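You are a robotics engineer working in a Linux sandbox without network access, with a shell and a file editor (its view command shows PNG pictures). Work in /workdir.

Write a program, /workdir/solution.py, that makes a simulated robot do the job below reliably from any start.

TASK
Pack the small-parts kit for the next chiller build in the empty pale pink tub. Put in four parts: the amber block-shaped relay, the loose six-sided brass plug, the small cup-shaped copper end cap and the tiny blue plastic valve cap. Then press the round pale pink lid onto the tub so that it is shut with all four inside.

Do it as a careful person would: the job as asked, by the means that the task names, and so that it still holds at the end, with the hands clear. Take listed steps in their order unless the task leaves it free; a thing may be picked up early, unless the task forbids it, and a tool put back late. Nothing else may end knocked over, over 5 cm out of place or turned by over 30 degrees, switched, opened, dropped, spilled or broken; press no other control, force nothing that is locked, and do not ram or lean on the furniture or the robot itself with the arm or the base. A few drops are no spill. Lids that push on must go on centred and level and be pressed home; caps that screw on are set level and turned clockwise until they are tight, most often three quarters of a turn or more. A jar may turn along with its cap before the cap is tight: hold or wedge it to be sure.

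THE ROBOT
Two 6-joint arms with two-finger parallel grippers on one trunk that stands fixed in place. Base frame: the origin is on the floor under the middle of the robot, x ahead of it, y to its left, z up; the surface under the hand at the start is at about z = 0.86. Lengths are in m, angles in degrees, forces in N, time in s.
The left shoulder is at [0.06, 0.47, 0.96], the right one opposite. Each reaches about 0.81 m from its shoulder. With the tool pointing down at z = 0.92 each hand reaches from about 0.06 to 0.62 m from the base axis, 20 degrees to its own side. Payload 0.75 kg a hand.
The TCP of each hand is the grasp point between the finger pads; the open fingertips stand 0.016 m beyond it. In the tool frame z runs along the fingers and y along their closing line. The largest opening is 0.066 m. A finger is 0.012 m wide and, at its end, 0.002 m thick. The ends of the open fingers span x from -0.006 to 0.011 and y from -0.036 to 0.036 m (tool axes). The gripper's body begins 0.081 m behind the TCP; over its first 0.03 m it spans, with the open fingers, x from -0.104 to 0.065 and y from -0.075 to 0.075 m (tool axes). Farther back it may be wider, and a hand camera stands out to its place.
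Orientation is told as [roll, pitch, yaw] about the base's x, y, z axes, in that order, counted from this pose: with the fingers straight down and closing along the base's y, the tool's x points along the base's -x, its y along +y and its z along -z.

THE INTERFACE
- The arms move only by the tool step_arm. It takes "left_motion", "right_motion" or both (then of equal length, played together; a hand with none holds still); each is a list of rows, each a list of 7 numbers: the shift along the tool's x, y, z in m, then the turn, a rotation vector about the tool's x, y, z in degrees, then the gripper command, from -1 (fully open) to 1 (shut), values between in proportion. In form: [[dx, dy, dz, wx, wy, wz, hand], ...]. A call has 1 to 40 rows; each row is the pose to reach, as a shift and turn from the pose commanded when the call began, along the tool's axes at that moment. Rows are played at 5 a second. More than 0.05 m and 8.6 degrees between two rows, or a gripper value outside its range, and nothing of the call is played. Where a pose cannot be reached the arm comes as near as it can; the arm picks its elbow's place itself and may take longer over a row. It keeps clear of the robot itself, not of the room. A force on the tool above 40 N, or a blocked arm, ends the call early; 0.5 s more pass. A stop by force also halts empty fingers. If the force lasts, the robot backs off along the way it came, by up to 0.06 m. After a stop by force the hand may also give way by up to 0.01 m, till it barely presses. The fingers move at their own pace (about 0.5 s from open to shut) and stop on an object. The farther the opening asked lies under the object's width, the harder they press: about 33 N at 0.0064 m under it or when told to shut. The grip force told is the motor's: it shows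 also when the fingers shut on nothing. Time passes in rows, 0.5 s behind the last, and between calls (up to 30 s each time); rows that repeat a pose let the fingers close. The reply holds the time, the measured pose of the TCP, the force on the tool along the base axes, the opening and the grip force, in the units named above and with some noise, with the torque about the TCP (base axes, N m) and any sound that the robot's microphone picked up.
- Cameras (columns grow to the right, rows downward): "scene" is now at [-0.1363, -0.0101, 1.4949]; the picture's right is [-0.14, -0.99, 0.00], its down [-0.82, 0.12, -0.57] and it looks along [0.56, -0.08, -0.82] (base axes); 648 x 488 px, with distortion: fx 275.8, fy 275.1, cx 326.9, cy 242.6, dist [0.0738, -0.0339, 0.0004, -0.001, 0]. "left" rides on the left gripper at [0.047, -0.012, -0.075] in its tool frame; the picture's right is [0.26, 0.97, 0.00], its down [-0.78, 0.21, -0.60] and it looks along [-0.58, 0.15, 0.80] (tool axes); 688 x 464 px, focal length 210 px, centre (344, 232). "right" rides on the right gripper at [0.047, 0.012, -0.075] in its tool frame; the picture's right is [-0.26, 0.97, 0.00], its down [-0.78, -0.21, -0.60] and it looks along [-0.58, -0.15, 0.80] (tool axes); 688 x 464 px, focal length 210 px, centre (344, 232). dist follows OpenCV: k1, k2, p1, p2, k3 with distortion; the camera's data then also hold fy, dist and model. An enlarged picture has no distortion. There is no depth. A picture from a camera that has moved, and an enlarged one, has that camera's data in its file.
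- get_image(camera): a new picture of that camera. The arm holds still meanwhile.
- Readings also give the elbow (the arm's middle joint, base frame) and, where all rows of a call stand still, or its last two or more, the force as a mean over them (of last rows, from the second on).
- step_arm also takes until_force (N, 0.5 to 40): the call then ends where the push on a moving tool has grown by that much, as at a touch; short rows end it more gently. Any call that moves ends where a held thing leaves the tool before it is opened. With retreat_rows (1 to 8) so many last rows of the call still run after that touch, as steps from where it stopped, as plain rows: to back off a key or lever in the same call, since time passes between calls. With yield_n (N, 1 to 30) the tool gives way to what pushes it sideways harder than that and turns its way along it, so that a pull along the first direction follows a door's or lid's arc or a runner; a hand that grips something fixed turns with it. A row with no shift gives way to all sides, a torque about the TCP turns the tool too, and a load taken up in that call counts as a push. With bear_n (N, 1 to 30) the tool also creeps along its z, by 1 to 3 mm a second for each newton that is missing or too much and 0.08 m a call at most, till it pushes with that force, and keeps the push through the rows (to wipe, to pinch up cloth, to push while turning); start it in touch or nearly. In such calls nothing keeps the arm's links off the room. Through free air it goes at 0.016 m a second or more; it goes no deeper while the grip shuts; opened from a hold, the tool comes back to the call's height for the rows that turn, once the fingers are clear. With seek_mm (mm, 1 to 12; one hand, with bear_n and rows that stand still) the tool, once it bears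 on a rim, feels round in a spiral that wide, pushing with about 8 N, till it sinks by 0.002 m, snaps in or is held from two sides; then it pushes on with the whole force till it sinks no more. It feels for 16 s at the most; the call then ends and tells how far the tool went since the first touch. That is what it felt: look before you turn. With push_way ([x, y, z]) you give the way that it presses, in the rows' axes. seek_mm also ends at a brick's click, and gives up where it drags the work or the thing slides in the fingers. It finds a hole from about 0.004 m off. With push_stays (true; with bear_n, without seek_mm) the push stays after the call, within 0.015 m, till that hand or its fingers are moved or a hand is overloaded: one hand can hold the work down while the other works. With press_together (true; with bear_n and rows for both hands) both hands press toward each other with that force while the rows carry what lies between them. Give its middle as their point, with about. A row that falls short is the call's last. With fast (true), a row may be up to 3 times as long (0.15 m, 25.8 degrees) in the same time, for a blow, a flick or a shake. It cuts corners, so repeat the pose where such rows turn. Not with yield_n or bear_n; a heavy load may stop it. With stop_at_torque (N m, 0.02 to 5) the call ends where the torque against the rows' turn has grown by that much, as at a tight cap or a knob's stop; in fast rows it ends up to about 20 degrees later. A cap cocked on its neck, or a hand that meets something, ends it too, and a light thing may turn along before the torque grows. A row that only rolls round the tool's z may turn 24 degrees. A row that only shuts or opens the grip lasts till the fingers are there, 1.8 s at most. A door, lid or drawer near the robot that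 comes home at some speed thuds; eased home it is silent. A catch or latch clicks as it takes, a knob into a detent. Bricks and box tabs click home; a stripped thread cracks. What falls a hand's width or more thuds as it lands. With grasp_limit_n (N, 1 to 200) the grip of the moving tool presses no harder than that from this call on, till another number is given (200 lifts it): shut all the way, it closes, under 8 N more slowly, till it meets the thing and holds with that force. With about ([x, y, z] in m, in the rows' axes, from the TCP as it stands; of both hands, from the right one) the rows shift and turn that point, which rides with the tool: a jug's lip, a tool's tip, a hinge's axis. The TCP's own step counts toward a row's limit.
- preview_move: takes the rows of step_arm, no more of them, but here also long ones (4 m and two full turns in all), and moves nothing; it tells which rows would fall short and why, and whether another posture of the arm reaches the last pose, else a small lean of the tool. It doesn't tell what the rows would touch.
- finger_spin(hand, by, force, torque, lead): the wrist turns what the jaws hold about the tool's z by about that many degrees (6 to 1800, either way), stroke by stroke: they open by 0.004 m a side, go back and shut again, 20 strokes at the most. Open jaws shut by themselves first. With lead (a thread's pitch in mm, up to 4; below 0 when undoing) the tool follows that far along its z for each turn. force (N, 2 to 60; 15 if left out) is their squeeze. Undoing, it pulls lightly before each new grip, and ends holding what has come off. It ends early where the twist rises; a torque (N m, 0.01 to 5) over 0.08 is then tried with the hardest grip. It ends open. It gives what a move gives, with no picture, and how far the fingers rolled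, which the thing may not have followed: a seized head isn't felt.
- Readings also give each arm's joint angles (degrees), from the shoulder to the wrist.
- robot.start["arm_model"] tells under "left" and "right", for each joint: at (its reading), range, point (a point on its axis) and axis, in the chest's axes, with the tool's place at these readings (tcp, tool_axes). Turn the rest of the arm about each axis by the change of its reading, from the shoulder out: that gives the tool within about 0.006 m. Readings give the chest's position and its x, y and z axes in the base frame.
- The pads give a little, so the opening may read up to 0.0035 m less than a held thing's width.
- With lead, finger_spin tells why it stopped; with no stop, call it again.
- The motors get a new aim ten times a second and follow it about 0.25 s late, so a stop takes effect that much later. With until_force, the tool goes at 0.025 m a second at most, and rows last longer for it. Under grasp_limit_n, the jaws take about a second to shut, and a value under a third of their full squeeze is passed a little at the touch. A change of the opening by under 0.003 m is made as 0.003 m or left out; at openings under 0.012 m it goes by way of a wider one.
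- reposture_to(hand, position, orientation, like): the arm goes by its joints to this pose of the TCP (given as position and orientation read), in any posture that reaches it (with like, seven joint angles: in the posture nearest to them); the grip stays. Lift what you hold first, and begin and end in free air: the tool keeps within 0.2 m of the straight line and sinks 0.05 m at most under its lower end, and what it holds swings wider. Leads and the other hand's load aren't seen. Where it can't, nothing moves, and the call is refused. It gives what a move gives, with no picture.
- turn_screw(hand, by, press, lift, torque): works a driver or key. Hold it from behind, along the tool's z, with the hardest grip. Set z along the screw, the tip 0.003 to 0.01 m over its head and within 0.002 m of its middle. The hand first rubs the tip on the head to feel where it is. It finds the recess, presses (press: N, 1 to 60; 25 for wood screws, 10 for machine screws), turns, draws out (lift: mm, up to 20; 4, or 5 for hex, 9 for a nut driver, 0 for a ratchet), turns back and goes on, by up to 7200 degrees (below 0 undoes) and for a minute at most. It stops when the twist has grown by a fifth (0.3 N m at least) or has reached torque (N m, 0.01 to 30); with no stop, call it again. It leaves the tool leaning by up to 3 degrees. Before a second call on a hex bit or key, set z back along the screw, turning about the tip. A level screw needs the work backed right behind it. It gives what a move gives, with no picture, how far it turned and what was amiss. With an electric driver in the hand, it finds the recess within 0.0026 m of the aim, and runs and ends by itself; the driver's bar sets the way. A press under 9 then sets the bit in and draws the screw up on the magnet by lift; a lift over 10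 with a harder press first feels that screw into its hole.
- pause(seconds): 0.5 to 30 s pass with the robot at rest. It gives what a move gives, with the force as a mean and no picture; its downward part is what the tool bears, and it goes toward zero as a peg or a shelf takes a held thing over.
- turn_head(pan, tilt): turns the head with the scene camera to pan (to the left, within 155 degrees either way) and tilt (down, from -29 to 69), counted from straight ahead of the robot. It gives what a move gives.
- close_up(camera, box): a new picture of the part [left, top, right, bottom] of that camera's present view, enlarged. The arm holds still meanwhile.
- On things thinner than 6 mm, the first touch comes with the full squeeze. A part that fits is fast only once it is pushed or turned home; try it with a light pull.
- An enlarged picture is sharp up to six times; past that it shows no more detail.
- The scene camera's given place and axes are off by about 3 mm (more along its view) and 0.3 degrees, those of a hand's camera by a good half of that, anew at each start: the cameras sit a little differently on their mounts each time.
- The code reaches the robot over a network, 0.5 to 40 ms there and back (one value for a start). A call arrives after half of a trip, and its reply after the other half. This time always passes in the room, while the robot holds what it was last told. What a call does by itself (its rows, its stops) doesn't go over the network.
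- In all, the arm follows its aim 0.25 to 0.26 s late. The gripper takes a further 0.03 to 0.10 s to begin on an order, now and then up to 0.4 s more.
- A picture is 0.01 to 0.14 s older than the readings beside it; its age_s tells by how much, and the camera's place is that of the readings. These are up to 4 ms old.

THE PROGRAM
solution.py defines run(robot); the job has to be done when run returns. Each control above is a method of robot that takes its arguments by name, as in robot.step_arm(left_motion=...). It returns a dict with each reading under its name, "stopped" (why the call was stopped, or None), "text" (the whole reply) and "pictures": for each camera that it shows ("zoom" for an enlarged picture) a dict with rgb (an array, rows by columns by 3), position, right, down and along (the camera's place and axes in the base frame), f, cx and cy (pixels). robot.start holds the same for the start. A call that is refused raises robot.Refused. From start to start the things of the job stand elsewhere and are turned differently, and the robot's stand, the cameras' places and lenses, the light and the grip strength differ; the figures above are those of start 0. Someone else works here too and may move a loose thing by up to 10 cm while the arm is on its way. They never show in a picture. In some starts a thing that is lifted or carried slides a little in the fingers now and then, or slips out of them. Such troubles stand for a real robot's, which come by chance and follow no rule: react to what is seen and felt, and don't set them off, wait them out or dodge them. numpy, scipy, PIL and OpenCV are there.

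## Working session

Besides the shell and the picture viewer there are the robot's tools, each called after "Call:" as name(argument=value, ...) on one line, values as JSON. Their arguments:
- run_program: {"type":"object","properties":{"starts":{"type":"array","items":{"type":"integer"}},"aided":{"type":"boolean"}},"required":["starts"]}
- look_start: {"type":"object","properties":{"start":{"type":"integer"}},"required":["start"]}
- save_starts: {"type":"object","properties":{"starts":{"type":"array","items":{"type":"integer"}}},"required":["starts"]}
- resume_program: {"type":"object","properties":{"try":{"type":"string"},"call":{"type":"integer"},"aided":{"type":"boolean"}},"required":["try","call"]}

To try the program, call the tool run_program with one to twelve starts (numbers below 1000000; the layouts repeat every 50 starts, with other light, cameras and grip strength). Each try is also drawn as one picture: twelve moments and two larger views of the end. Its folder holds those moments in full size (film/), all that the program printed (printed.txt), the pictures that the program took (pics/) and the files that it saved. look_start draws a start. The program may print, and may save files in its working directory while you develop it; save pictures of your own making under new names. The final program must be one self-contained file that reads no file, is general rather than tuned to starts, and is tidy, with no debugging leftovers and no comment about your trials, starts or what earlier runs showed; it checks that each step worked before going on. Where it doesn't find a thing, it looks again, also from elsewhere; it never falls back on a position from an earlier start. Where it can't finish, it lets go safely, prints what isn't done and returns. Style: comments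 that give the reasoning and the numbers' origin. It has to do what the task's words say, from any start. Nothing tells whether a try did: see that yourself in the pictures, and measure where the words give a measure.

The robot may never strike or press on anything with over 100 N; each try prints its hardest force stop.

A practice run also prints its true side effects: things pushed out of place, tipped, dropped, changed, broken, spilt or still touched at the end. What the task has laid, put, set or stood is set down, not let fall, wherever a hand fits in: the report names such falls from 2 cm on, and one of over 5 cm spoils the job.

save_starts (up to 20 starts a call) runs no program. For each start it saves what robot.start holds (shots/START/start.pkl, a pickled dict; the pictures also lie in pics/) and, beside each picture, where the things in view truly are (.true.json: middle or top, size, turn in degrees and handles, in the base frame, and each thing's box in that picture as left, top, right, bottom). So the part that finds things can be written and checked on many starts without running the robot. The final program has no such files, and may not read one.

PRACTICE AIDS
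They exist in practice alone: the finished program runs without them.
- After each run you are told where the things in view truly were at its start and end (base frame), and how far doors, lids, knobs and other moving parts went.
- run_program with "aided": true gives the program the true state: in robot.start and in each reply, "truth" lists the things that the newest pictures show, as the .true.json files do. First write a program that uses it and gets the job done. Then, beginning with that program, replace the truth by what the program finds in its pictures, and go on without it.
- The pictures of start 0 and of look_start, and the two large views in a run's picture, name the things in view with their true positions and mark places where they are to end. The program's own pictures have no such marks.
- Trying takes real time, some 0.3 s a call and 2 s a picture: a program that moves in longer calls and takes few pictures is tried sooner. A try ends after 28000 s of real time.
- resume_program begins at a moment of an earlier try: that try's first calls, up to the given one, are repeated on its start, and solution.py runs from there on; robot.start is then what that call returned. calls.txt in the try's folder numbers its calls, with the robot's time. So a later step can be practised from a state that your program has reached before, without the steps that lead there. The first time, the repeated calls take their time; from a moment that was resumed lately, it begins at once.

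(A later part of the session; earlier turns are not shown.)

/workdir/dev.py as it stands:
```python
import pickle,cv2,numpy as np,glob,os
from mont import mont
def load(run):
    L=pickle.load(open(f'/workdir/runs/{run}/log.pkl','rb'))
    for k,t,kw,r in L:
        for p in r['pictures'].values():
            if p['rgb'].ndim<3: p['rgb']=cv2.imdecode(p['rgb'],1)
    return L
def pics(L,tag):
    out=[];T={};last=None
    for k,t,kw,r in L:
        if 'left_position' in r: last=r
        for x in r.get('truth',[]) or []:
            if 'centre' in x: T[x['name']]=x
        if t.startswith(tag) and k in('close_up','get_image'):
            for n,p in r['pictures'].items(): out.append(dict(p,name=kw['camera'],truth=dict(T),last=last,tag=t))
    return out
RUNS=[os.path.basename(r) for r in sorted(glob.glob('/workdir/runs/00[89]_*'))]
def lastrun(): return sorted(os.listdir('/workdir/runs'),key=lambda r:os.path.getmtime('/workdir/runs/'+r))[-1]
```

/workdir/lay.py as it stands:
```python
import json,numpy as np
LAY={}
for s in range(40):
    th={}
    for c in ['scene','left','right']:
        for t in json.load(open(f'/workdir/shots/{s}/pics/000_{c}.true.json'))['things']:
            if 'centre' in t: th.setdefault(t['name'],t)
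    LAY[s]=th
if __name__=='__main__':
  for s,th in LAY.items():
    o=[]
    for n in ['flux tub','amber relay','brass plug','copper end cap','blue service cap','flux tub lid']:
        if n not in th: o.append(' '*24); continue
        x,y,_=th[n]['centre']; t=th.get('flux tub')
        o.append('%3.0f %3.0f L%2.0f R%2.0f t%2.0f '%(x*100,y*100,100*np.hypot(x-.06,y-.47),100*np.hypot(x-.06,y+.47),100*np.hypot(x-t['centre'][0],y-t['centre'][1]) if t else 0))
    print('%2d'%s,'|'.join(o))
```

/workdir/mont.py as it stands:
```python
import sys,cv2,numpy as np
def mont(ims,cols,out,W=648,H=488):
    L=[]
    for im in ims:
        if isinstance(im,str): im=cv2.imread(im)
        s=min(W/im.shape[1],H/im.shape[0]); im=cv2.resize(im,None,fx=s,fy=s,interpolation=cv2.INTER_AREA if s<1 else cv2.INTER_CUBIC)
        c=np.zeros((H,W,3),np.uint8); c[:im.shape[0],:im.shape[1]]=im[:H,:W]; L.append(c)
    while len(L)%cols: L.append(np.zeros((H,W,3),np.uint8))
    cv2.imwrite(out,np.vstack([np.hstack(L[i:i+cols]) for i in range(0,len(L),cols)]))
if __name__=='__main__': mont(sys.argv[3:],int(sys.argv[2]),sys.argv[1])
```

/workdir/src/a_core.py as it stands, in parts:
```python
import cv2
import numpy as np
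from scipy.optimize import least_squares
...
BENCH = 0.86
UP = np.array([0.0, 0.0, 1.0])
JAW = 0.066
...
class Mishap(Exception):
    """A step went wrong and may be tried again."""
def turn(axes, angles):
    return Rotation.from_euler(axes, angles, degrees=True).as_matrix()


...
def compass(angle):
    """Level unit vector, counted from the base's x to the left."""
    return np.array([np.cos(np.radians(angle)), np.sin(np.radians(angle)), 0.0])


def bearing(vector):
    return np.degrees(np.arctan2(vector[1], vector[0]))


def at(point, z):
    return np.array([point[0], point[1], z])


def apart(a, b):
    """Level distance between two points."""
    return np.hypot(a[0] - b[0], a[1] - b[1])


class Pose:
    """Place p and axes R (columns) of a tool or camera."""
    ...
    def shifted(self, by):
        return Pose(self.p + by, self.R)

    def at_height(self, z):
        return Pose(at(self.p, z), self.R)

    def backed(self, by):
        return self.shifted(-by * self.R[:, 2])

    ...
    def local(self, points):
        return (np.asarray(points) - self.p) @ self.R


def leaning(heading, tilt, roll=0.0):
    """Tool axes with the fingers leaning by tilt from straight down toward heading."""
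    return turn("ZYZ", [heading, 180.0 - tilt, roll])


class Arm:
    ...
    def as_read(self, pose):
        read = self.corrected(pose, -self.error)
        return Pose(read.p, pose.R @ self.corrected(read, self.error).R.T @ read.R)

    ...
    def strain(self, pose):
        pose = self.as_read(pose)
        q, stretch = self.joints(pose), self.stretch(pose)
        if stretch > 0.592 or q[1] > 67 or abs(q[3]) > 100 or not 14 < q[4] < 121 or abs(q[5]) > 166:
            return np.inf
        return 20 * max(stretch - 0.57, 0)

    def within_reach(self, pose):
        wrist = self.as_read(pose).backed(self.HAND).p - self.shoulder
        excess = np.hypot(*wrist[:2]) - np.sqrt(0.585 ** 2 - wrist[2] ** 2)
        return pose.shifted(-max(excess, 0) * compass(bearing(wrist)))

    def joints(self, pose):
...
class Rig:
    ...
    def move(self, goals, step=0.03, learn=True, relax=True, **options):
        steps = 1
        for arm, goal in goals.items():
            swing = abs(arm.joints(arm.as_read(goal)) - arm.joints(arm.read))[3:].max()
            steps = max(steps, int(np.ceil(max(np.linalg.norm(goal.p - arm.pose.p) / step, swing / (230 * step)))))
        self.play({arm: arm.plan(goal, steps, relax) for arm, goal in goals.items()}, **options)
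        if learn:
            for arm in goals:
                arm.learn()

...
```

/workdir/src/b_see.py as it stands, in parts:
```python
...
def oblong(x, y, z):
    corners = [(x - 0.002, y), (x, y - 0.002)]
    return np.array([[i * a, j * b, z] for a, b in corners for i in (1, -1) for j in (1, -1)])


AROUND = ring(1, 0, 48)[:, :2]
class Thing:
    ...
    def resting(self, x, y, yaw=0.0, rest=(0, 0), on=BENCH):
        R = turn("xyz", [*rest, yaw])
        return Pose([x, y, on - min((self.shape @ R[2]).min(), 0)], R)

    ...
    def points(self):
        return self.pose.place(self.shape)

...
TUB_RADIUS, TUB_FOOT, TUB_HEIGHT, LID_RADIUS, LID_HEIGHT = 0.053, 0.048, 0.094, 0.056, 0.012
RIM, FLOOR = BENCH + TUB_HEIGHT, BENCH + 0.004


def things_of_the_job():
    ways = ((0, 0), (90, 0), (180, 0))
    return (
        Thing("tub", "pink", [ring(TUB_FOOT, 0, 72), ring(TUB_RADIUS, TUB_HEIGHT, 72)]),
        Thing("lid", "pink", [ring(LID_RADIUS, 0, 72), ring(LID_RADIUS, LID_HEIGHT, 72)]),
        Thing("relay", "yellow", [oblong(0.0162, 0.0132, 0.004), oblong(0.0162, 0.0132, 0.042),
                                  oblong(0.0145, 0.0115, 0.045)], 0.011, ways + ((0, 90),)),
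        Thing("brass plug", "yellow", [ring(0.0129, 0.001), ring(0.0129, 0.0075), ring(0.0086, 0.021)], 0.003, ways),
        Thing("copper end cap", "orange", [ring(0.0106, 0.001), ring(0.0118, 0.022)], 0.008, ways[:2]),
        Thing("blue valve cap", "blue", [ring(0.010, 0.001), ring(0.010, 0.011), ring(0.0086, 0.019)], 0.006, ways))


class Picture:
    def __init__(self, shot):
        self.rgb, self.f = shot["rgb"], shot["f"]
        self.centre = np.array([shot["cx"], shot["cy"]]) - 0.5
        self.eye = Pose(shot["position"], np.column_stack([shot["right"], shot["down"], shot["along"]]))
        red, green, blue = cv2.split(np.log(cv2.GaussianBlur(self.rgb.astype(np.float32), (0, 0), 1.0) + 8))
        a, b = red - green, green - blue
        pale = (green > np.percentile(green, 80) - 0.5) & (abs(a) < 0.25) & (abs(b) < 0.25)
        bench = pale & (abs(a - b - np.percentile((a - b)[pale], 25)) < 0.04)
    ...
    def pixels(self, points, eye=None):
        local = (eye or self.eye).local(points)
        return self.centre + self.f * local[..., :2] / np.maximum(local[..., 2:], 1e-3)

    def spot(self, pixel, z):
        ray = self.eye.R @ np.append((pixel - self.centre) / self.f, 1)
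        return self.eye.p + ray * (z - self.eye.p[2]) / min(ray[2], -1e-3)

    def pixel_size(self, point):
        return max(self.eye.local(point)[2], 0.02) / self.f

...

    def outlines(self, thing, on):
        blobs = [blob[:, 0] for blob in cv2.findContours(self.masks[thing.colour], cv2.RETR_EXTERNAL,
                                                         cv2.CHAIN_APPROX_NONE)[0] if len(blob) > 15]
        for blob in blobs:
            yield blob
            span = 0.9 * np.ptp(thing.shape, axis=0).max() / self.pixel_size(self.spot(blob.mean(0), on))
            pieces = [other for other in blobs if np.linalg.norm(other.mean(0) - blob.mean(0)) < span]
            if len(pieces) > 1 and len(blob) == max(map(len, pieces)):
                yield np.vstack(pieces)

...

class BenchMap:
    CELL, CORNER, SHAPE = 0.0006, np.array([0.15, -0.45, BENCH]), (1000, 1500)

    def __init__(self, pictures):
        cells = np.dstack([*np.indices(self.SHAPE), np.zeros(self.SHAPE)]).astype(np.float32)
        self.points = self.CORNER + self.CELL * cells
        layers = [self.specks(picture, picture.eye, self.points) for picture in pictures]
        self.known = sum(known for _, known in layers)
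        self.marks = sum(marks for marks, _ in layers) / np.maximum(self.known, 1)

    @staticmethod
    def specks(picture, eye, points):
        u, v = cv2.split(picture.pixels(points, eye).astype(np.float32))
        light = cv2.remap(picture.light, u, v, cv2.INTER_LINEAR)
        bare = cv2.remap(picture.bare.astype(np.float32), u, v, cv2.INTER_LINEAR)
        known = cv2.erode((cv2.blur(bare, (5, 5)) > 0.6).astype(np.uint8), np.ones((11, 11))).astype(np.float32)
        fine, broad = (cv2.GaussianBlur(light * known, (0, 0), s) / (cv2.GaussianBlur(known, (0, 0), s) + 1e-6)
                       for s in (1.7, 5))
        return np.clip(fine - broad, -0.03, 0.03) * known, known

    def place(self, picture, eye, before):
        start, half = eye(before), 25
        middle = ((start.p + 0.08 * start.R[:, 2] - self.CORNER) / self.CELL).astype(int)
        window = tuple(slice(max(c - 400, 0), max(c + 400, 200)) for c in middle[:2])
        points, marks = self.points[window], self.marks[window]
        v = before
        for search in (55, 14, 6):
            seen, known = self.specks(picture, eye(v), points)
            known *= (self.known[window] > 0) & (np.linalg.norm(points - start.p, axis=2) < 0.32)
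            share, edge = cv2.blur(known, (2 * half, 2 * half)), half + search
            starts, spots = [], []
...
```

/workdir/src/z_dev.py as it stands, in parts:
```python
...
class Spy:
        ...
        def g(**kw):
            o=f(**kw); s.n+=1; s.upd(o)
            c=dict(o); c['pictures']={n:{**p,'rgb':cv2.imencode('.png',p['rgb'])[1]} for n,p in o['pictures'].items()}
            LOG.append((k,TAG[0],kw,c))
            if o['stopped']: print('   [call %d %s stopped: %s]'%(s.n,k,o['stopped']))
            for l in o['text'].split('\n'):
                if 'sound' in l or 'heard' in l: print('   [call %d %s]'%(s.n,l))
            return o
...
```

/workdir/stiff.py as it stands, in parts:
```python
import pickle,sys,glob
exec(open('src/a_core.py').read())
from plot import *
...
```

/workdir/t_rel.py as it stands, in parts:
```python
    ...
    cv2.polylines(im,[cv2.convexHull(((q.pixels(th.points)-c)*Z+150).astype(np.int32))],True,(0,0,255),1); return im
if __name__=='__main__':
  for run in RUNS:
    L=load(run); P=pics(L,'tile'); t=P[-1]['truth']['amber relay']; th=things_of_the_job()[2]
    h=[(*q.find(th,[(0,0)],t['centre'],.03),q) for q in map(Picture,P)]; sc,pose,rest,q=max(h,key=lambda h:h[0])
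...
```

```bash
cd /workdir && python3 - <<'EOF'
import re
s=open('src/b_see.py').read()
# relay model a little smaller at the top, finder with several starts for merged blobs and an occluder
old=s[s.index("    def outlines(self, thing, on):"):s.index("class BenchMap:")]
new='''    def silhouette(self, points, grown):
        hull = cv2.convexHull(np.clip(self.pixels(points), -3000, 3000).round().astype(np.int32))
        mask = cv2.fillConvexPoly(np.zeros(self.light.shape, np.uint8), hull, 1)
        return cv2.polylines(mask, [hull], True, 1, 1 + int(2 * grown / self.pixel_size(points.mean(0))))

    def outlines(self, mask, thing, on):
        blobs = [blob[:, 0] for blob in cv2.findContours(mask, cv2.RETR_EXTERNAL, cv2.CHAIN_APPROX_NONE)[0]
                 if len(blob) > 15]
        for blob in blobs:
            yield blob
            span = 0.9 * np.ptp(thing.shape, axis=0).max() / self.pixel_size(self.spot(blob.mean(0), on))
            pieces = [other for other in blobs if np.linalg.norm(other.mean(0) - blob.mean(0)) < span]
            if len(pieces) > 1 and len(blob) == max(map(len, pieces)):
                yield np.vstack(pieces)

    def find(self, thing, rests, near=None, within=0.0, on=BENCH, behind=None):
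        mask, hidden = self.masks[thing.colour], np.pad(self.masks["dark"][1:-1, 1:-1], 1, constant_values=1)
        if thing.colour != "pink" and on == BENCH:
            hidden |= cv2.erode(self.masks["pink"], np.ones((3, 3)))
        if thing.colour != "blue":
            hidden |= self.masks["blue"]
        if behind is not None:
            cover = self.silhouette(behind, 0.003)
            mask, hidden = mask & ~cover, hidden | cover
        hidden = cv2.dilate(hidden, np.ones((9, 9)))
        best, level = Sighting(0.0, None, None), on + thing.shape[:, 2].max() / 2
        for outline in self.outlines(mask, thing, on):
            middle = (outline.min(0) + outline.max(0)) / 2
            guess = self.spot(middle, level)
            if not (0.15 < guess[0] < 0.8 and abs(guess[1]) < 0.5):
                continue
            if near is not None and apart(guess, near) > within + np.ptp(thing.shape[:, 0]):
                continue
            touch = outline[(outline @ AROUND.T).argmax(0)]
            reach, free = (touch * AROUND).sum(1) + 0.4, hidden[touch[:, 1], touch[:, 0]] == 0
            spans = self.spans(thing.resting(*guess[:2], on=on).place(thing.shape))
            if not 0.5 < reach.mean() / spans.mean() < 1.8:
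                continue
            guesses = [guess]
            if thing.colour == "pink" and abs(reach.mean() / spans.mean() - 1) > 0.08:
                guesses += [self.spot(middle + (reach[k] - spans[k]) * AROUND[k], level) for k in range(0, 48, 8)]
            for rest in rests:
                yaws = [0] if thing.round and rest[0] != 90 else range(0, 360 if thing.round else 180, 60)
                for start in [[*guess[:2], yaw] for guess in guesses for yaw in yaws]:
                    score, pose = self.fit(thing, rest, on, start, reach, free)
                    score -= 0.15 * (rest != rests[0])
                    if score > best.score and (near is None or apart(pose.place(thing.shape).mean(0), near) < within):
                        best = Sighting(score, pose, rest)
        return best

    def fit(self, thing, rest, on, v, reach, free):
        size = self.pixel_size(at(v, on + thing.shape[:, 2].max() / 2))
        slack = 0.0004 + 0.7 * size

        def gaps(v):
            gap = (self.spans(thing.resting(*v, rest, on).place(thing.shape)) - reach) * size / slack
            return np.where(free, gap, np.minimum(gap, 0))

        for scale in (3, 1):
            v = least_squares(gaps, v, loss="cauchy", f_scale=scale, x_scale=[1, 1, 3000], max_nfev=20).x
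        gap = gaps(v)
        return np.mean(free / (1 + gap ** 4)) - np.mean(gap > 2), thing.resting(*v, rest, on)


'''
s=s.replace(old,new)
s=s.replace("class Picture:",'''Sighting = namedtuple("Sighting", "score pose rest")


class Picture:''')
s=s.replace('''        self.marks = sum(marks for marks, _ in layers) / np.maximum(self.known, 1)
''','''        self.marks = sum(marks for marks, _ in layers) / np.maximum(self.known, 1)
        self.eye = pictures[0].eye.p
        self.bare = cv2.morphologyEx((self.known > 0).astype(np.uint8), cv2.MORPH_CLOSE, np.ones((21, 21)))

    def cells(self, points):
        cells = np.clip((points - self.CORNER)[..., :2] / self.CELL, 0, np.array(self.SHAPE) - 1).astype(np.int32)
        return cells[..., 0], cells[..., 1]

    def beyond(self, points):
        """Where the scene camera's lines of sight through these points meet the bench."""
        return self.eye + (points - self.eye) * (BENCH - self.eye[2]) / (points[..., 2:] - self.eye[2])

    def leave_out(self, things):
        for thing in things:
            hull = cv2.convexHull(np.column_stack(self.cells(self.beyond(thing.points))[::-1]))
            cv2.polylines(cv2.fillConvexPoly(self.bare, hull, 1), [hull], True, 1, 30)
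        self.room = self.CELL * cv2.distanceTransform(self.bare, cv2.DIST_L2, 3)

    def gaps(self, points):
        gaps = np.maximum(self.room[self.cells(points)], self.room[self.cells(self.beyond(points))])
        return np.where(points[..., 0] > 0.29, gaps, 1.0)
''')
s=s.replace('''oblong(0.0162, 0.0132, 0.042),
                                  oblong(0.0145, 0.0115, 0.045)]''','''oblong(0.0160, 0.0130, 0.041),
                                  oblong(0.0140, 0.0110, 0.0445)]''')
open('src/b_see.py','w').write(s)
a=open('src/a_core.py').read()
a=a.replace("import cv2\n","from collections import namedtuple\nfrom itertools import product\n\nimport cv2\n",1)
open('src/a_core.py','w').write(a)
EOF
cat > t_find.py <<'EOF'
import sys,time
exec(open('src/a_core.py').read()+open('src/b_see.py').read())
from dev import *
np.set_printoptions(precision=1,suppress=True,linewidth=200)
TN={'tub':'flux tub','lid':'flux tub lid','relay':'amber relay','brass plug':'brass plug','copper end cap':'copper end cap','blue valve cap':'blue service cap'}
if __name__=='__main__':
  ims=[]
  for run in sys.argv[1:] or RUNS:
    L=load(run); P=pics(L,'tile'); TT=pics(L,'')[-1]['truth']; TT.update(P[-1]['truth']); t0=time.time()
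    Q=[Picture(p) for p in P]; o=[]; ths=things_of_the_job()
    for th in ths:
        good=[];bad=[]; t=TT.get(TN[th.name]); S=[]
        for q in Q:
            sc,pose,rest=s=q.find(th,th.rests,behind=ths[0].points if th.name=='lid' else None); S.append(s)
            if pose is None: continue
            th.pose=pose
            (good if t and apart(th.middle,t['centre'])<.015 else bad).append((round(sc,2),'' if rest==(0,0) else '*'))
        th.pose=max(S,key=lambda s:s.score).pose
        o.append('%s %.2f%s/%.2f%s'%(th.name[:3],*max(good+[(0,'')]),*max(bad+[(0,'')])))
    print(run,*o,'%.1f'%(time.time()-t0))
    M=BenchMap(Q); M.leave_out([t for t in ths if t.pose is not None])
    im=np.dstack([(M.known>0)*100+M.bare*100]*3).astype(np.uint8)[::-1,::-1].copy(); cv2.putText(im,run,(20,900),0,3,(0,255,255),5); ims.append(im)
  mont(ims,3,'v/a.png',510,340)
EOF
python3 t_find.py
```

```text
008_start12 tub 0.55/0.00 lid 0.61/0.00 rel 0.83/0.14 bra 0.88/0.24* cop 0.98/0.09 blu 0.95/0.21* 3.6
008_start9 tub 0.76/0.12 lid 0.96/0.00 rel 0.81/0.26 bra 0.93/0.38* cop 0.99/0.00 blu 0.96/0.00 3.9
009_start1 tub 0.97/0.12 lid 0.96/0.00 rel 0.90/0.24 bra 0.91/0.36* cop 0.99/0.13* blu 0.90/0.00 2.2
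009_start11 tub 0.61/0.00 lid 0.76/0.00 rel 0.90/0.04 bra 0.91/0.36* cop 0.99/0.24 blu 0.90/0.20* 2.9
009_start2 tub 0.71/0.00 lid 0.82/0.00 rel 0.79/0.06 bra 0.90/0.24 cop 0.98/0.25* blu 0.91/0.22* 2.8
009_start24 tub 0.96/0.00 lid 0.75/0.00 rel 0.93/0.00 bra 0.90/0.35* cop 0.98/0.06 blu 0.84/0.21* 2.6
009_start31 tub 0.97/0.12 lid 0.99/0.00 rel 0.83/0.00 bra 0.90/0.24* cop 0.94/0.09 blu 0.93/0.00 2.6
009_start39 tub 0.86/0.00 lid 0.74/0.00 rel 0.84/0.08* bra 0.87/0.26* cop 0.99/0.32* blu 0.92/0.20* 3.1
009_start6 tub 0.56/0.00 lid 0.77/0.00 rel 0.82/0.17 bra 0.91/0.38* cop 0.99/0.24* blu 0.95/0.21* 3.0
009_start7 tub 0.61/0.11 lid 0.92/0.00 rel 0.92/0.16 bra 0.93/0.24* cop 0.00/0.12* blu 0.98/0.00 1.9
```

View /workdir/v/a.png

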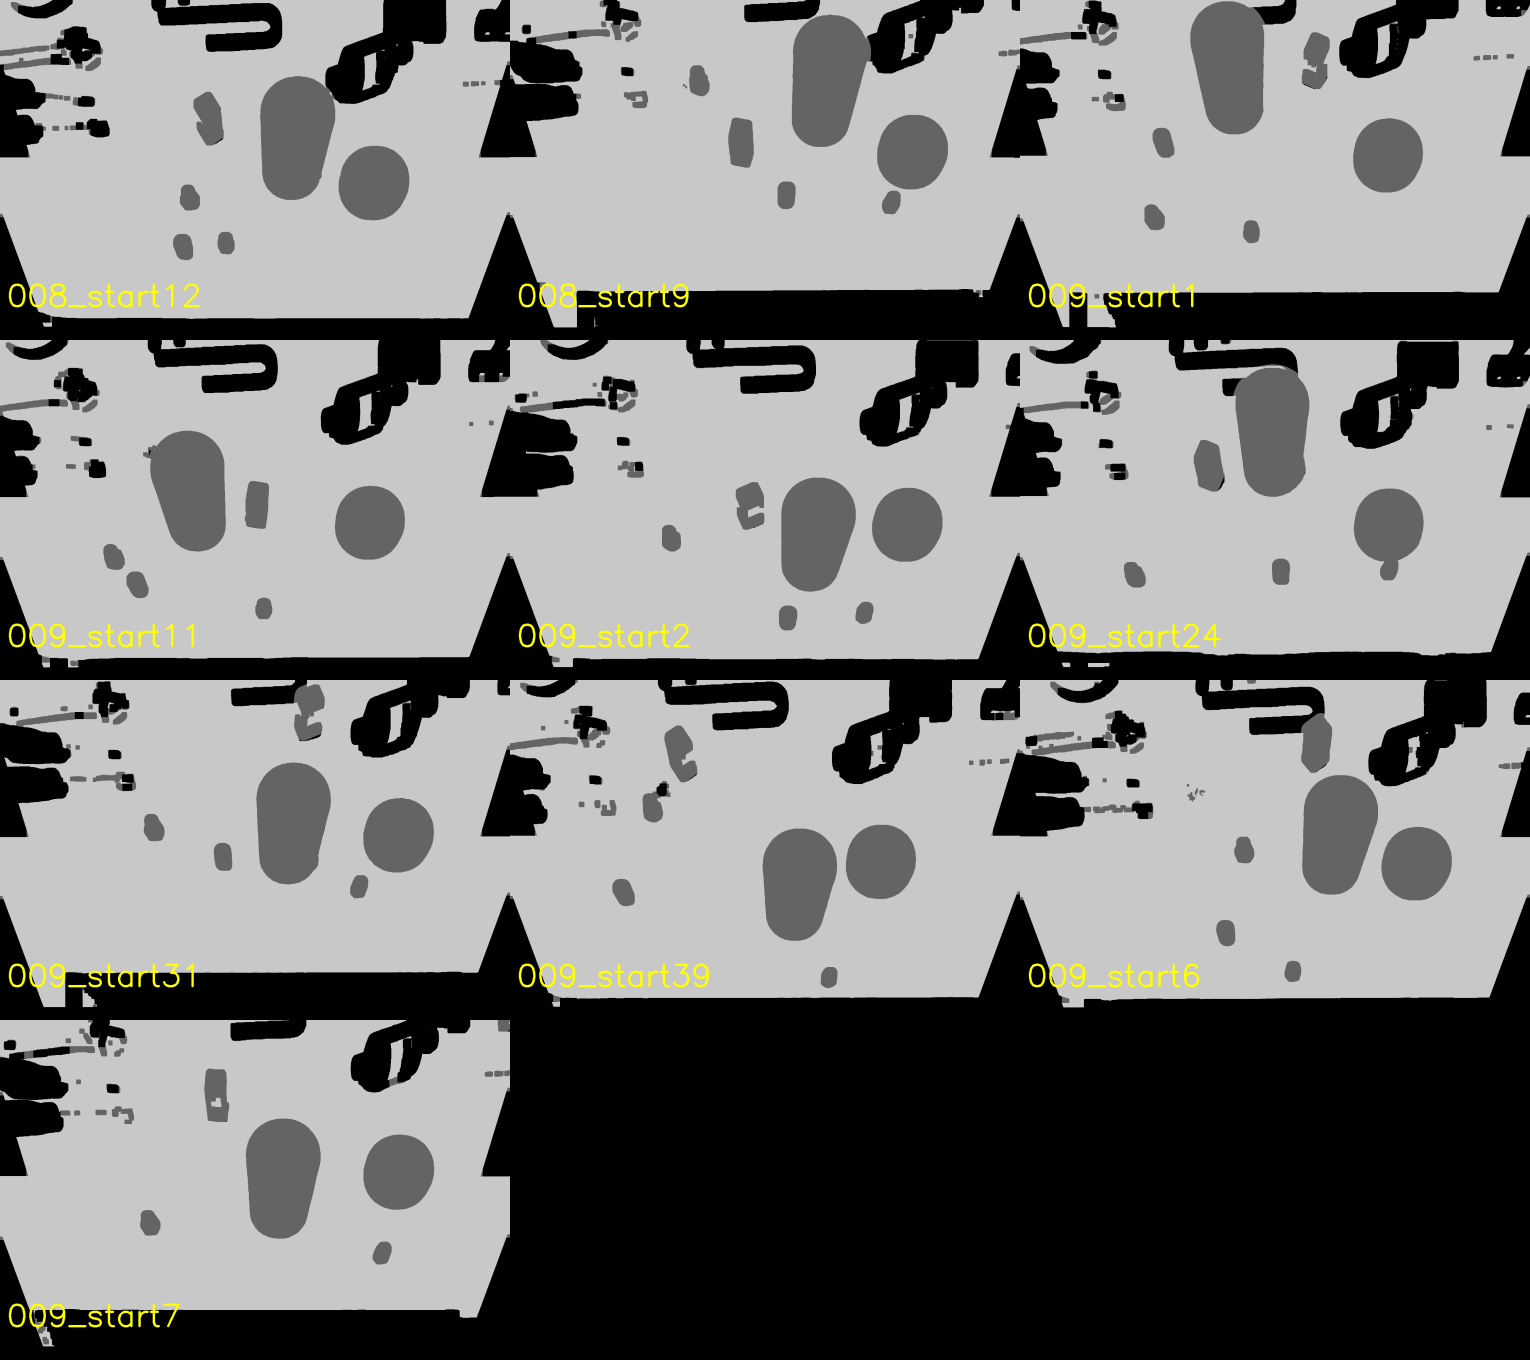

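```bash
cd /workdir && cat > src/c_plan.py <<'EOF'


FINGER = np.array([(-0.068, -0.022, 0.022, 0.027), (-0.045, -0.026, 0.026, 0.025),
                   (-0.032, -0.021, 0.024, 0.023), (0.017, -0.004, 0.009, 0.003)])
PAD = np.array([0.0025, 0.0, 0.010])
TRAVEL, NEAR = 1.02, 0.04
HOME = np.array([0.32, 0.0, BENCH])


def fingers(opening):
    points = []
    for z in np.linspace(FINGER[0, 0], FINGER[-1, 0], 18):
        low, high, thick = (np.interp(z, FINGER[:, 0], FINGER[:, k]) for k in (1, 2, 3))
        points += product((low, high), (opening / 2 + thick, -opening / 2 - thick), [z])
    return np.array(points)


def plate(low, high, half, z):
    xs, ys = (np.linspace(a, b, int((b - a) / 0.007) + 2) for a, b in ((low, high), (-half, half)))
    return np.array(list(product(xs, ys, [z])))


BODY = np.vstack([plate(-0.02, 0.02, 0.075, -0.075), plate(0.033, 0.061, 0.026, -0.06),
                  plate(0.058, 0.065, 0.026, -0.085), plate(-0.104, -0.02, 0.025, -0.085),
                  plate(0.04, 0.045, 0.045, -0.15)])


def hover(arm, pose):
    return arm.within_reach(pose.at_height(max(TRAVEL, pose.p[2])))


class Planner:
    def __init__(self, bench, tub, lid, parts, packed):
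        self.bench, self.tub, self.lid, self.parts, self.packed = bench, tub, lid, parts, packed

    def loose(self, *but):
        return [thing for thing in (self.tub, self.lid, *self.parts)
                if thing.pose is not None and thing not in self.packed and thing not in but]

    def gaps(self, points, *but):
        return np.min([self.bench.gaps(points)] + [thing.gaps(points) for thing in self.loose(*but)], axis=0)

    def room(self, arm, pose, opening, *but):
        near = pose.backed(NEAR)
        path = np.vstack([np.linspace(pose.p, near.p, 3), np.linspace(near.p, hover(arm, near).p, 4)[1:]])
        cloud = np.vstack([fingers(opening), BODY[::2]]) @ pose.R.T + path[:, None]
        cloud = cloud[cloud[..., 2] < RIM + 0.015]
        return self.gaps(cloud, *but).min() if cloud[:, 2].min() > BENCH + 0.002 else 0.0

    def grip(self, arm, part, *but):
        pad = at(part.middle, part.top - part.hold if part.rest == (0, 0) else BENCH + 0.014)
        yaw = bearing((part.pose.R @ turn("xyz", [*part.rest, 0]).T)[:, 0])
        ways = []
        for heading, tilt in product(yaw + np.arange(0, 360, 10), range(-30, 60, 10)):
            R, width = leaning(heading, tilt), part.width(heading + 90)
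            pose = Pose(pad - R @ PAD, R)
            cost = (arm.strain(pose) + arm.strain(hover(arm, pose.backed(NEAR))) + 0.03 * abs(tilt + 20)
                    + 200 * width + 0.002 * arm.swing(pose))
            if cost < np.inf and width < 0.039:
                ways.append((cost, pose, width + 0.022))
        best = (np.inf, None, None)
        for cost, pose, opening in sorted(ways, key=lambda way: way[0]):
            if cost < best[0]:
                room = self.room(arm, pose, opening, part, *but)
                cost += 200 * max(0.018 - room, 0) if room > 0.005 else np.inf
                if cost < best[0]:
                    best = (cost, pose, opening)
        return best[1:]

    def stopover(self, arm, part, grip):
        spots = [np.array([x, y, BENCH]) for x, y in product(np.arange(0.3, 0.6, 0.02), np.arange(-0.3, 0.31, 0.02))]
        for spot in sorted(spots, key=lambda spot: apart(spot, part.middle)):
            pose = grip.shifted(at(spot - part.middle, 0.001))
            if (apart(spot, arm.shoulder) < 0.53 and self.gaps(spot, part) > 0.06 and arm.strain(pose) < np.inf
                    and self.room(arm, pose, JAW, part) > 0.012):
                return pose
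        raise Mishap(f"there is no room to set the {part.name} down")

    def way_in(self, arm, held, opening):
        centre, hand = at(self.tub.middle, RIM), np.vstack([fingers(opening), held])
        depths = np.arange(0.0, 0.08, 0.003)
        best = (np.inf, None, None)
        for tilt, offset in product(range(-25, 15, 5), (-0.003, 0.0, 0.003)):
            R = leaning(0, tilt)
            path = offset * R[:, 0] + depths[:, None] * R[:, 2]
            inner, outer = (points @ R.T + path[:, None] for points in (hand, BODY))
            radius, height = np.linalg.norm(inner[..., :2], axis=-1), inner[..., 2]
            wall = np.hypot(np.maximum(height, 0), np.maximum(BORE + TAPER * np.minimum(height, 0) - radius, 0))
            rim = np.hypot(np.maximum(outer[..., 2], 0), np.linalg.norm(outer[..., :2], axis=-1) - BORE - 0.002)
            gap = np.minimum(wall.min(1), rim.min(1) - 0.004)
            fall = RIM - FLOOR + height.min(1)
            aside = np.linalg.norm(inner[:, -len(held):, :2].mean(1), axis=1)
            back = (held @ R[2]).min() / R[2, 2] + 0.012
            for heading in range(0, 360, 15):
                frame = Pose(centre, turn("z", heading))
                first = Pose(frame.place(offset * R[:, 0] - back * R[:, 2]), frame.R @ R)
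                cost = arm.strain(first) + 0.001 * arm.swing(first)
                if cost == np.inf:
                    continue
                gaps = [gap] + [part.gaps(frame.place(inner)).min(1) + 0.001 for part in self.packed]
                least = np.minimum.accumulate(np.min(gaps, axis=0))
                costs = cost + 100 * np.maximum(fall, 0.006) + 200 * np.maximum(0.005 - least, 0) - 40 * aside
                costs[(least < 0.001) | (fall < 0.003)] = np.inf
                k = costs.argmin()
                pose = Pose(frame.place(path[k]), first.R)
                if costs[k] < best[0] and arm.strain(pose) < np.inf:
                    best = (costs[k], pose, depths[k] + back)
                    self.dev = (heading, tilt, offset, fall[k], least[k], aside[k])
        return best[1:]

    def stands(self):
        """Places where the tub could stand, each with the room round it and the lift that the way there needs."""
        start = self.tub.pose.p
        for x, y in product(np.arange(0.26, 0.5, 0.01), np.arange(-0.2, 0.21, 0.01)):
            spot = np.array([x, y, BENCH])
            room = min(self.gaps(spot, self.tub), self.bench.room[self.bench.cells(spot)] + 0.02) - TUB_RADIUS
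            if room > 0.025:
                path = np.linspace(start, spot, 15)
                tops = [thing.top for thing in self.loose(self.tub) if thing.gaps(path).min() < TUB_RADIUS + 0.008]
                yield spot, room, max(tops + [BENCH]) - BENCH + 0.012

    def pinch(self, arms, spot, lift):
        shift, best = spot - self.tub.pose.p, (np.inf, None, None)
        for arm, swing, tilt, side in product(arms, range(-60, 61, 30), range(0, 50, 10), (90, -90)):
            heading = arm.heading(self.tub.middle) + swing
            pose = Pose(at(self.tub.middle + 0.05 * compass(heading + side), RIM - 0.004), leaning(heading, tilt))
            poses = [pose.shifted(by + up * UP) for by in (0, shift) for up in (0, lift)]
            cost = sum(map(arm.strain, poses)) + 0.02 * abs(tilt - 10) + 0.005 * abs(swing)
            if cost < best[0]:
                best = (cost, arm, pose)
        return best[1:]
EOF
python3 - <<'EOF'
a=open('/workdir/src/a_core.py').read()
a=a.replace('''    def within_reach(self, pose):''','''    def swing(self, pose):
        return abs(self.joints(self.as_read(pose)) - self.joints(self.read))[3:].max()

    def within_reach(self, pose):''')
a=a.replace('''            swing = abs(arm.joints(arm.as_read(goal)) - arm.joints(arm.read))[3:].max()
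            steps = max(steps, int(np.ceil(max(np.linalg.norm(goal.p - arm.pose.p) / step, swing / (230 * step)))))''','''            way = max(np.linalg.norm(goal.p - arm.pose.p), arm.swing(goal) / 230)
            steps = max(steps, int(np.ceil(way / step)))''')
open('/workdir/src/a_core.py','w').write(a)
b=open('/workdir/src/b_see.py').read()
b=b.replace("RIM, FLOOR = BENCH + TUB_HEIGHT, BENCH + 0.004\n","RIM, FLOOR = BENCH + TUB_HEIGHT, BENCH + 0.004\nBORE, TAPER = 0.0495, (TUB_RADIUS - TUB_FOOT) / TUB_HEIGHT\n")
open('/workdir/src/b_see.py','w').write(b)
EOF
cat > t_time.py <<'EOF'
import time
exec(open('src/a_core.py').read())
a=Arm('left'); a.read=Pose([.3,.3,1.0],leaning(-50,0)); a.error=np.array([1,2,3,1,2,3.])
t=time.time()
for i in range(200): a.strain(a.read)
print((time.time()-t)/200)
t=time.time()
for i in range(200): a.joints(a.read)
print((time.time()-t)/200)
t=time.time()
for i in range(200): turn('ZY',[1,2])
print((time.time()-t)/200)
import scipy; print(scipy.__version__, np.__version__)
EOF
python3 t_time.py
```

```text
0.00027753829956054686
6.06071949005127e-05
7.984638214111329e-06
1.16.1 2.3.5
```

```bash
cd /workdir && cat >> src/c_plan.py <<'EOF'

    def shift_of_tub(self, arms, cost):
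        stands = [(cost(spot) + apart(spot, HOME) + 3 * max(0.06 - room, 0) + 3 * lift, spot, lift)
                  for spot, room, lift in self.stands()]
        for _, spot, lift in sorted((stand for stand in stands if stand[0] < np.inf), key=lambda stand: stand[0]):
            arm, pose = self.pinch(arms, spot, lift)
            if arm:
                return arm, pose, spot, lift
        raise Mishap("there is no place in reach for the tub")

    def serves(self, arm, spot, margin=0.0):
        return apart(spot, arm.shoulder) < 0.555 - margin

    def next_part(self, arms):
        for part in self.parts:
            if part not in self.packed:
                for arm in sorted(arms, key=lambda arm: max(apart(part.middle, arm.shoulder), 0.5)
                                  - 0.07 * self.serves(arm, self.tub.middle)):
                    if self.grip(arm, part, self.tub)[0]:
                        return arm, part
        raise Mishap("no hand can get at the parts that are left")
EOF
cat > t_plan.py <<'EOF'
import sys,time
exec(open('src/a_core.py').read()+open('src/b_see.py').read()+open('src/c_plan.py').read())
from dev import *
from lay import LAY
np.set_printoptions(precision=2,suppress=True,linewidth=200)
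TN={'tub':'flux tub','lid':'flux tub lid','relay':'amber relay','brass plug':'brass plug','copper end cap':'copper end cap','blue valve cap':'blue service cap'}
def chart(run):
    L=load(run); Q=[Picture(p) for p in pics(L,'tile')]; ths=things_of_the_job()
    for th in ths: th.pose=max([q.find(th,th.rests) for q in Q],key=lambda s:s.score).pose
    M=BenchMap(Q); M.leave_out([t for t in ths if t.pose is not None]); return M,ths[1].middle
M,lid0=chart('009_start31'); room0=M.room.copy()
def tl(R):
    h=bearing(R[:,1])-90; return '%4.0f/%3.0f'%((h+180)%360-180,np.degrees(np.arctan2(R[:,2]@compass(h),-R[2,2])))
for s in map(int,sys.argv[1:]) if sys.argv[1:] else range(40):
    T=LAY[s]; tub,lid,*parts=ths=things_of_the_job(); packed=[]; t0=time.time()
    for th in ths:
        t=T.get(TN[th.name],dict(centre=[.47,-.25],yaw=0)); th.pose=th.resting(*t['centre'][:2],0 if th.round else t['yaw'])
    d=((lid.middle-lid0)[:2]/M.CELL).astype(int); M.room=np.roll(room0,d,(0,1)); M.room[:,:max(d[1],0)]=0
    arms=Arm('left'),Arm('right')
    for a in arms: a.read=Pose([.3,.5*a.sign,1.08],leaning(-30*a.sign,0))
    P=Planner(M,tub,lid,parts,packed); print('--',s)
    try:
      for n in range(14):
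        if len(packed)==4: break
        arm,part=P.next_part(arms); g,op=P.grip(arm,part)
        if not g or not P.serves(arm,tub.middle):
            keep=.11 if g else apart(tub.middle,part.middle)+.02
            a,pose,spot,lift=P.shift_of_tub(arms,lambda spot:0 if P.serves(arm,spot,.01) and apart(spot,part.middle)>keep else np.inf)
            print('   tub',a.side[0],tl(pose.R),spot[:2],'lift %.3f'%lift,'' if g else 'blocked')
            for p in packed: p.pose=p.pose.shifted(spot-tub.pose.p)
            tub.pose=tub.pose.shifted(spot-tub.pose.p); continue
        tilt=float(tl(g.R)[5:]); held=g.local(part.points)
        print('   %-6s'%part.name[:6],arm.side[0],tl(g.R),'w %.0f room %.0f'%((op-.022)*1000,1000*P.room(arm,g,op,part)),end=' ')
        if np.ptp(part.shape[:,2])>.03 and (tilt>11 or op>.052) and apart(part.middle,arm.shoulder)>.54:
            p=P.stopover(arm,part,g); part.pose=part.pose.shifted(at(p.p-g.p,0)); print('stopover',part.middle[:2]); continue
        w={'brass plug':.017}.get(part.name,op-.022)
        pose,back=P.way_in(arm,held,w+.007)
        if pose is None: print('NO WAY IN'); break
        print('in',P.dev[:3],np.array(P.dev[3:])*1000)
        part.pose=part.resting(*pose.place(held).mean(0)[:2],bearing(pose.R[:,1])-90,on=FLOOR); packed.append(part)
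    except Mishap as m: print('   MISHAP',m)
    print('   %.1fs'%(time.time()-t0))
EOF
python3 t_plan.py 0 1 2 3 4 5 6 7 8 9
```

```text
-- 0
   tub r   42/ 30 [ 0.36 -0.07] lift 0.012 
   relay  r   33/ 40 w 35 room 10    MISHAP there is no room to set the relay down
   1.6s
-- 1
   tub l  -38/ 30 [ 0.36 -0.08] lift 0.012 
   relay  r   67/ 50 w 32 room 17 stopover [ 0.36 -0.2 ]
   relay  r  -23/-20 w 26 room 22 in (90, 10, -0.003) [ 5.23  1.13 11.36]
   tub l  -61/ 30 [0.44 0.08] lift 0.012 
   brass  l -140/-20 w 26 room 22 in (90, -25, 0.0) [15.    1.41 30.03]
   copper l  120/-20 w 24 room 20 in (150, -25, 0.003) [28.61  1.12 28.45]
   blue v l -160/-20 w 20 room 29 in (60, -25, 0.0) [22.95  1.6  28.28]
   7.4s
-- 2
   relay  r   94/ 20 w 35 room 8 stopover [ 0.46 -0.14]
   relay  r  -66/-20 w 26 room 29 in (90, 10, -0.003) [ 5.23  1.13 11.36]
   tub r   52/ 10 [0.36 0.02] lift 0.012 
   brass  l  170/-20 w 26 room 18 in (90, -25, 0.0) [14.99  1.4  30.03]
   copper l  170/-20 w 24 room 35 in (150, -25, 0.003) [28.6   1.1  28.45]
   tub l  -56/ 10 [0.32 0.  ] lift 0.012 
   blue v r  110/-20 w 20 room 34 in (150, -25, 0.003) [26.93  1.42 29.73]
   7.3s
-- 3
   tub l  -79/ 10 [0.32 0.  ] lift 0.012 
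   relay  l  119/-30 w 32 room 37 stopover [0.44 0.12]
   relay  l   29/-20 w 26 room 38 in (270, 10, -0.003) [ 5.23  1.13 11.36]
   brass  l -140/-20 w 26 room 49 in (195, -25, 0.003) [48.89  5.39 17.53]
   copper l -150/-20 w 24 room 18 in (210, -25, 0.003) [28.61  1.12 28.45]
   blue v r  160/-20 w 20 room 20 in (300, -25, 0.0) [20.23  1.18 29.55]
   6.4s
-- 4
   relay  l -151/-10 w 32 room 7 stopover [0.5  0.18]
   relay  l  119/-20 w 26 room 18 in (270, 10, -0.003) [ 5.23  1.13 11.36]
   brass  l -140/-20 w 26 room 36 in (210, -25, 0.003) [48.89  5.39 17.53]
   copper l   40/-20 w 24 room 21 in (210, -25, 0.003) [28.61  1.13 28.45]
   blue v l -180/-20 w 20 room 21 in (225, -25, 0.0) [22.95  1.24 28.28]
   5.9s
-- 5
   tub r   47/ 30 [ 0.42 -0.07] lift 0.012 
   relay  r -104/-30 w 31 room 10 stopover [ 0.36 -0.18]
   relay  r -114/-20 w 26 room 35 in (90, 10, -0.003) [ 5.23  1.13 11.36]
   tub r   18/ 10 [0.38 0.03] lift 0.012 
   brass  l  120/-20 w 26 room 28 in (90, -25, 0.0) [15.    1.4  30.03]
   copper l  170/-20 w 24 room 25 in (150, -25, 0.003) [28.6   1.1  28.45]
   blue v l  160/-20 w 20 room 21 in (45, -25, 0.0) [20.23  1.18 29.55]
   7.4s
-- 6
   relay  r   50/ 30 w 36 room 5 stopover [ 0.32 -0.02]
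   relay  r  130/-20 w 26 room 34 in (90, 10, -0.003) [ 5.23  1.13 11.36]
   tub l  -88/ 40 [0.39 0.17] lift 0.033 
   brass  l -140/-30 w 26 room 27 in (75, -25, 0.003) [18.98  1.56 30.05]
   copper l -120/-20 w 24 room 41 in (30, -25, 0.003) [28.61  1.12 28.45]
   blue v l -180/-20 w 20 room 160 in (120, -25, 0.0) [20.23  1.18 29.55]
   7.2s
-- 7
   tub r   51/ 10 [0.35 0.01] lift 0.012 
   relay  l  178/-30 w 26 room 28 in (270, 10, -0.003) [ 5.87  1.13 11.88]
   brass  l  -60/-20 w 26 room 33 in (195, -25, 0.003) [48.89  5.39 17.53]
   copper l  110/-30 w 24 room 18 in (195, -25, 0.003) [47.64  5.3  19.14]
   tub l  -58/ 10 [ 0.35 -0.01] lift 0.012 
   blue v r   60/-20 w 20 room 24 in (315, -25, 0.0) [20.23  1.19 29.55]
   6.7s
-- 8
   tub l  -47/ 10 [0.32 0.  ] lift 0.012 
   relay  l -133/-20 w 26 room 45 in (270, 10, -0.003) [ 5.23  1.13 11.36]
   brass  l  -70/-20 w 26 room 20 in (195, -25, 0.003) [48.89  5.39 17.53]
   copper l -130/-20 w 24 room 63 in (210, -25, 0.003) [28.61  1.13 28.45]
   blue v r  -90/-20 w 20 room 40 in (315, -25, 0.0) [20.23  1.18 29.55]
   5.9s
-- 9
   tub r    8/ 20 [0.32 0.03] lift 0.034 
   relay  l  -11/ 10 w 26 room 27 in (210, -5, 0.0) [8.72 2.   7.71]
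   brass  l -180/-30 w 26 room 18 in (30, -25, 0.003) [46.17  4.27 17.37]
   tub l  -59/ 10 [0.35 0.09] lift 0.012 blocked
   copper l  -30/ 10 w 24 room 9 in (15, -25, 0.003) [25.76  1.12 29.66]
   tub l  -53/ 10 [ 0.35 -0.01] lift 0.012 
   blue v r  130/-20 w 20 room 23 in (165, -25, 0.003) [48.69  5.19 19.59]
   7.9s
```

```bash
cd /workdir && python3 - <<'EOF'
from dev import *
L=load('012_start3'); ims=[]
for i in (16,31,60,74):
    p=list(L[i][3]['pictures'].values())[0]; ims.append(p['rgb'][...,::-1])
ims=[np.clip(255*(im/255.)**.5,0,255).astype(np.uint8) for im in ims]
mont(ims,2,'v/a.png',800,600)
EOF
ls runs/00[3-7]*/pics | head -120
```

```text
runs/003_start0/pics:
000_left.json
000_left.png
000_right.json
000_right.png
000_scene.json
000_scene.png
001_zoom.json
001_zoom.png
002_zoom.json
002_zoom.png
004_zoom.json
004_zoom.png
005_left.json
005_left.png
007_zoom.json
007_zoom.png
008_left.json
008_left.png
011_zoom.json
011_zoom.png
012_left.json
012_left.png
014_zoom.json
014_zoom.png
015_scene.json
015_scene.png

runs/004_start0/pics:
000_left.json
000_left.png
000_right.json
000_right.png
000_scene.json
000_scene.png
003_scene.json
003_scene.png
004_zoom.json
004_zoom.png
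005_zoom.json
005_zoom.png
006_zoom.json
006_zoom.png
007_zoom.json
007_zoom.png
008_zoom.json
008_zoom.png
009_zoom.json
009_zoom.png
010_zoom.json
010_zoom.png
011_zoom.json
011_zoom.png
012_zoom.json
012_zoom.png
013_zoom.json
013_zoom.png
014_zoom.json
014_zoom.png
015_zoom.json
015_zoom.png
020_left.json
020_left.png
021_zoom.json
021_zoom.png
025_left.json
025_left.png
026_zoom.json
026_zoom.png
031_left.json
031_left.png
032_zoom.json
032_zoom.png
037_left.json
037_left.png
038_zoom.json
038_zoom.png
042_left.json
042_left.png
043_zoom.json
043_zoom.png
048_left.json
048_left.png
049_zoom.json
049_zoom.png
054_left.json
054_left.png
055_zoom.json
055_zoom.png
060_left.json
060_left.png
061_zoom.json
061_zoom.png
067_right.json
067_right.png
068_zoom.json
068_zoom.png
073_right.json
073_right.png
074_zoom.json
074_zoom.png
079_right.json
079_right.png
080_zoom.json
080_zoom.png
085_right.json
085_right.png
086_zoom.json
086_zoom.png
090_right.json
090_right.png
091_zoom.json
091_zoom.png
096_right.json
096_right.png
097_zoom.json
097_zoom.png
102_right.json
102_right.png
103_zoom.json
```

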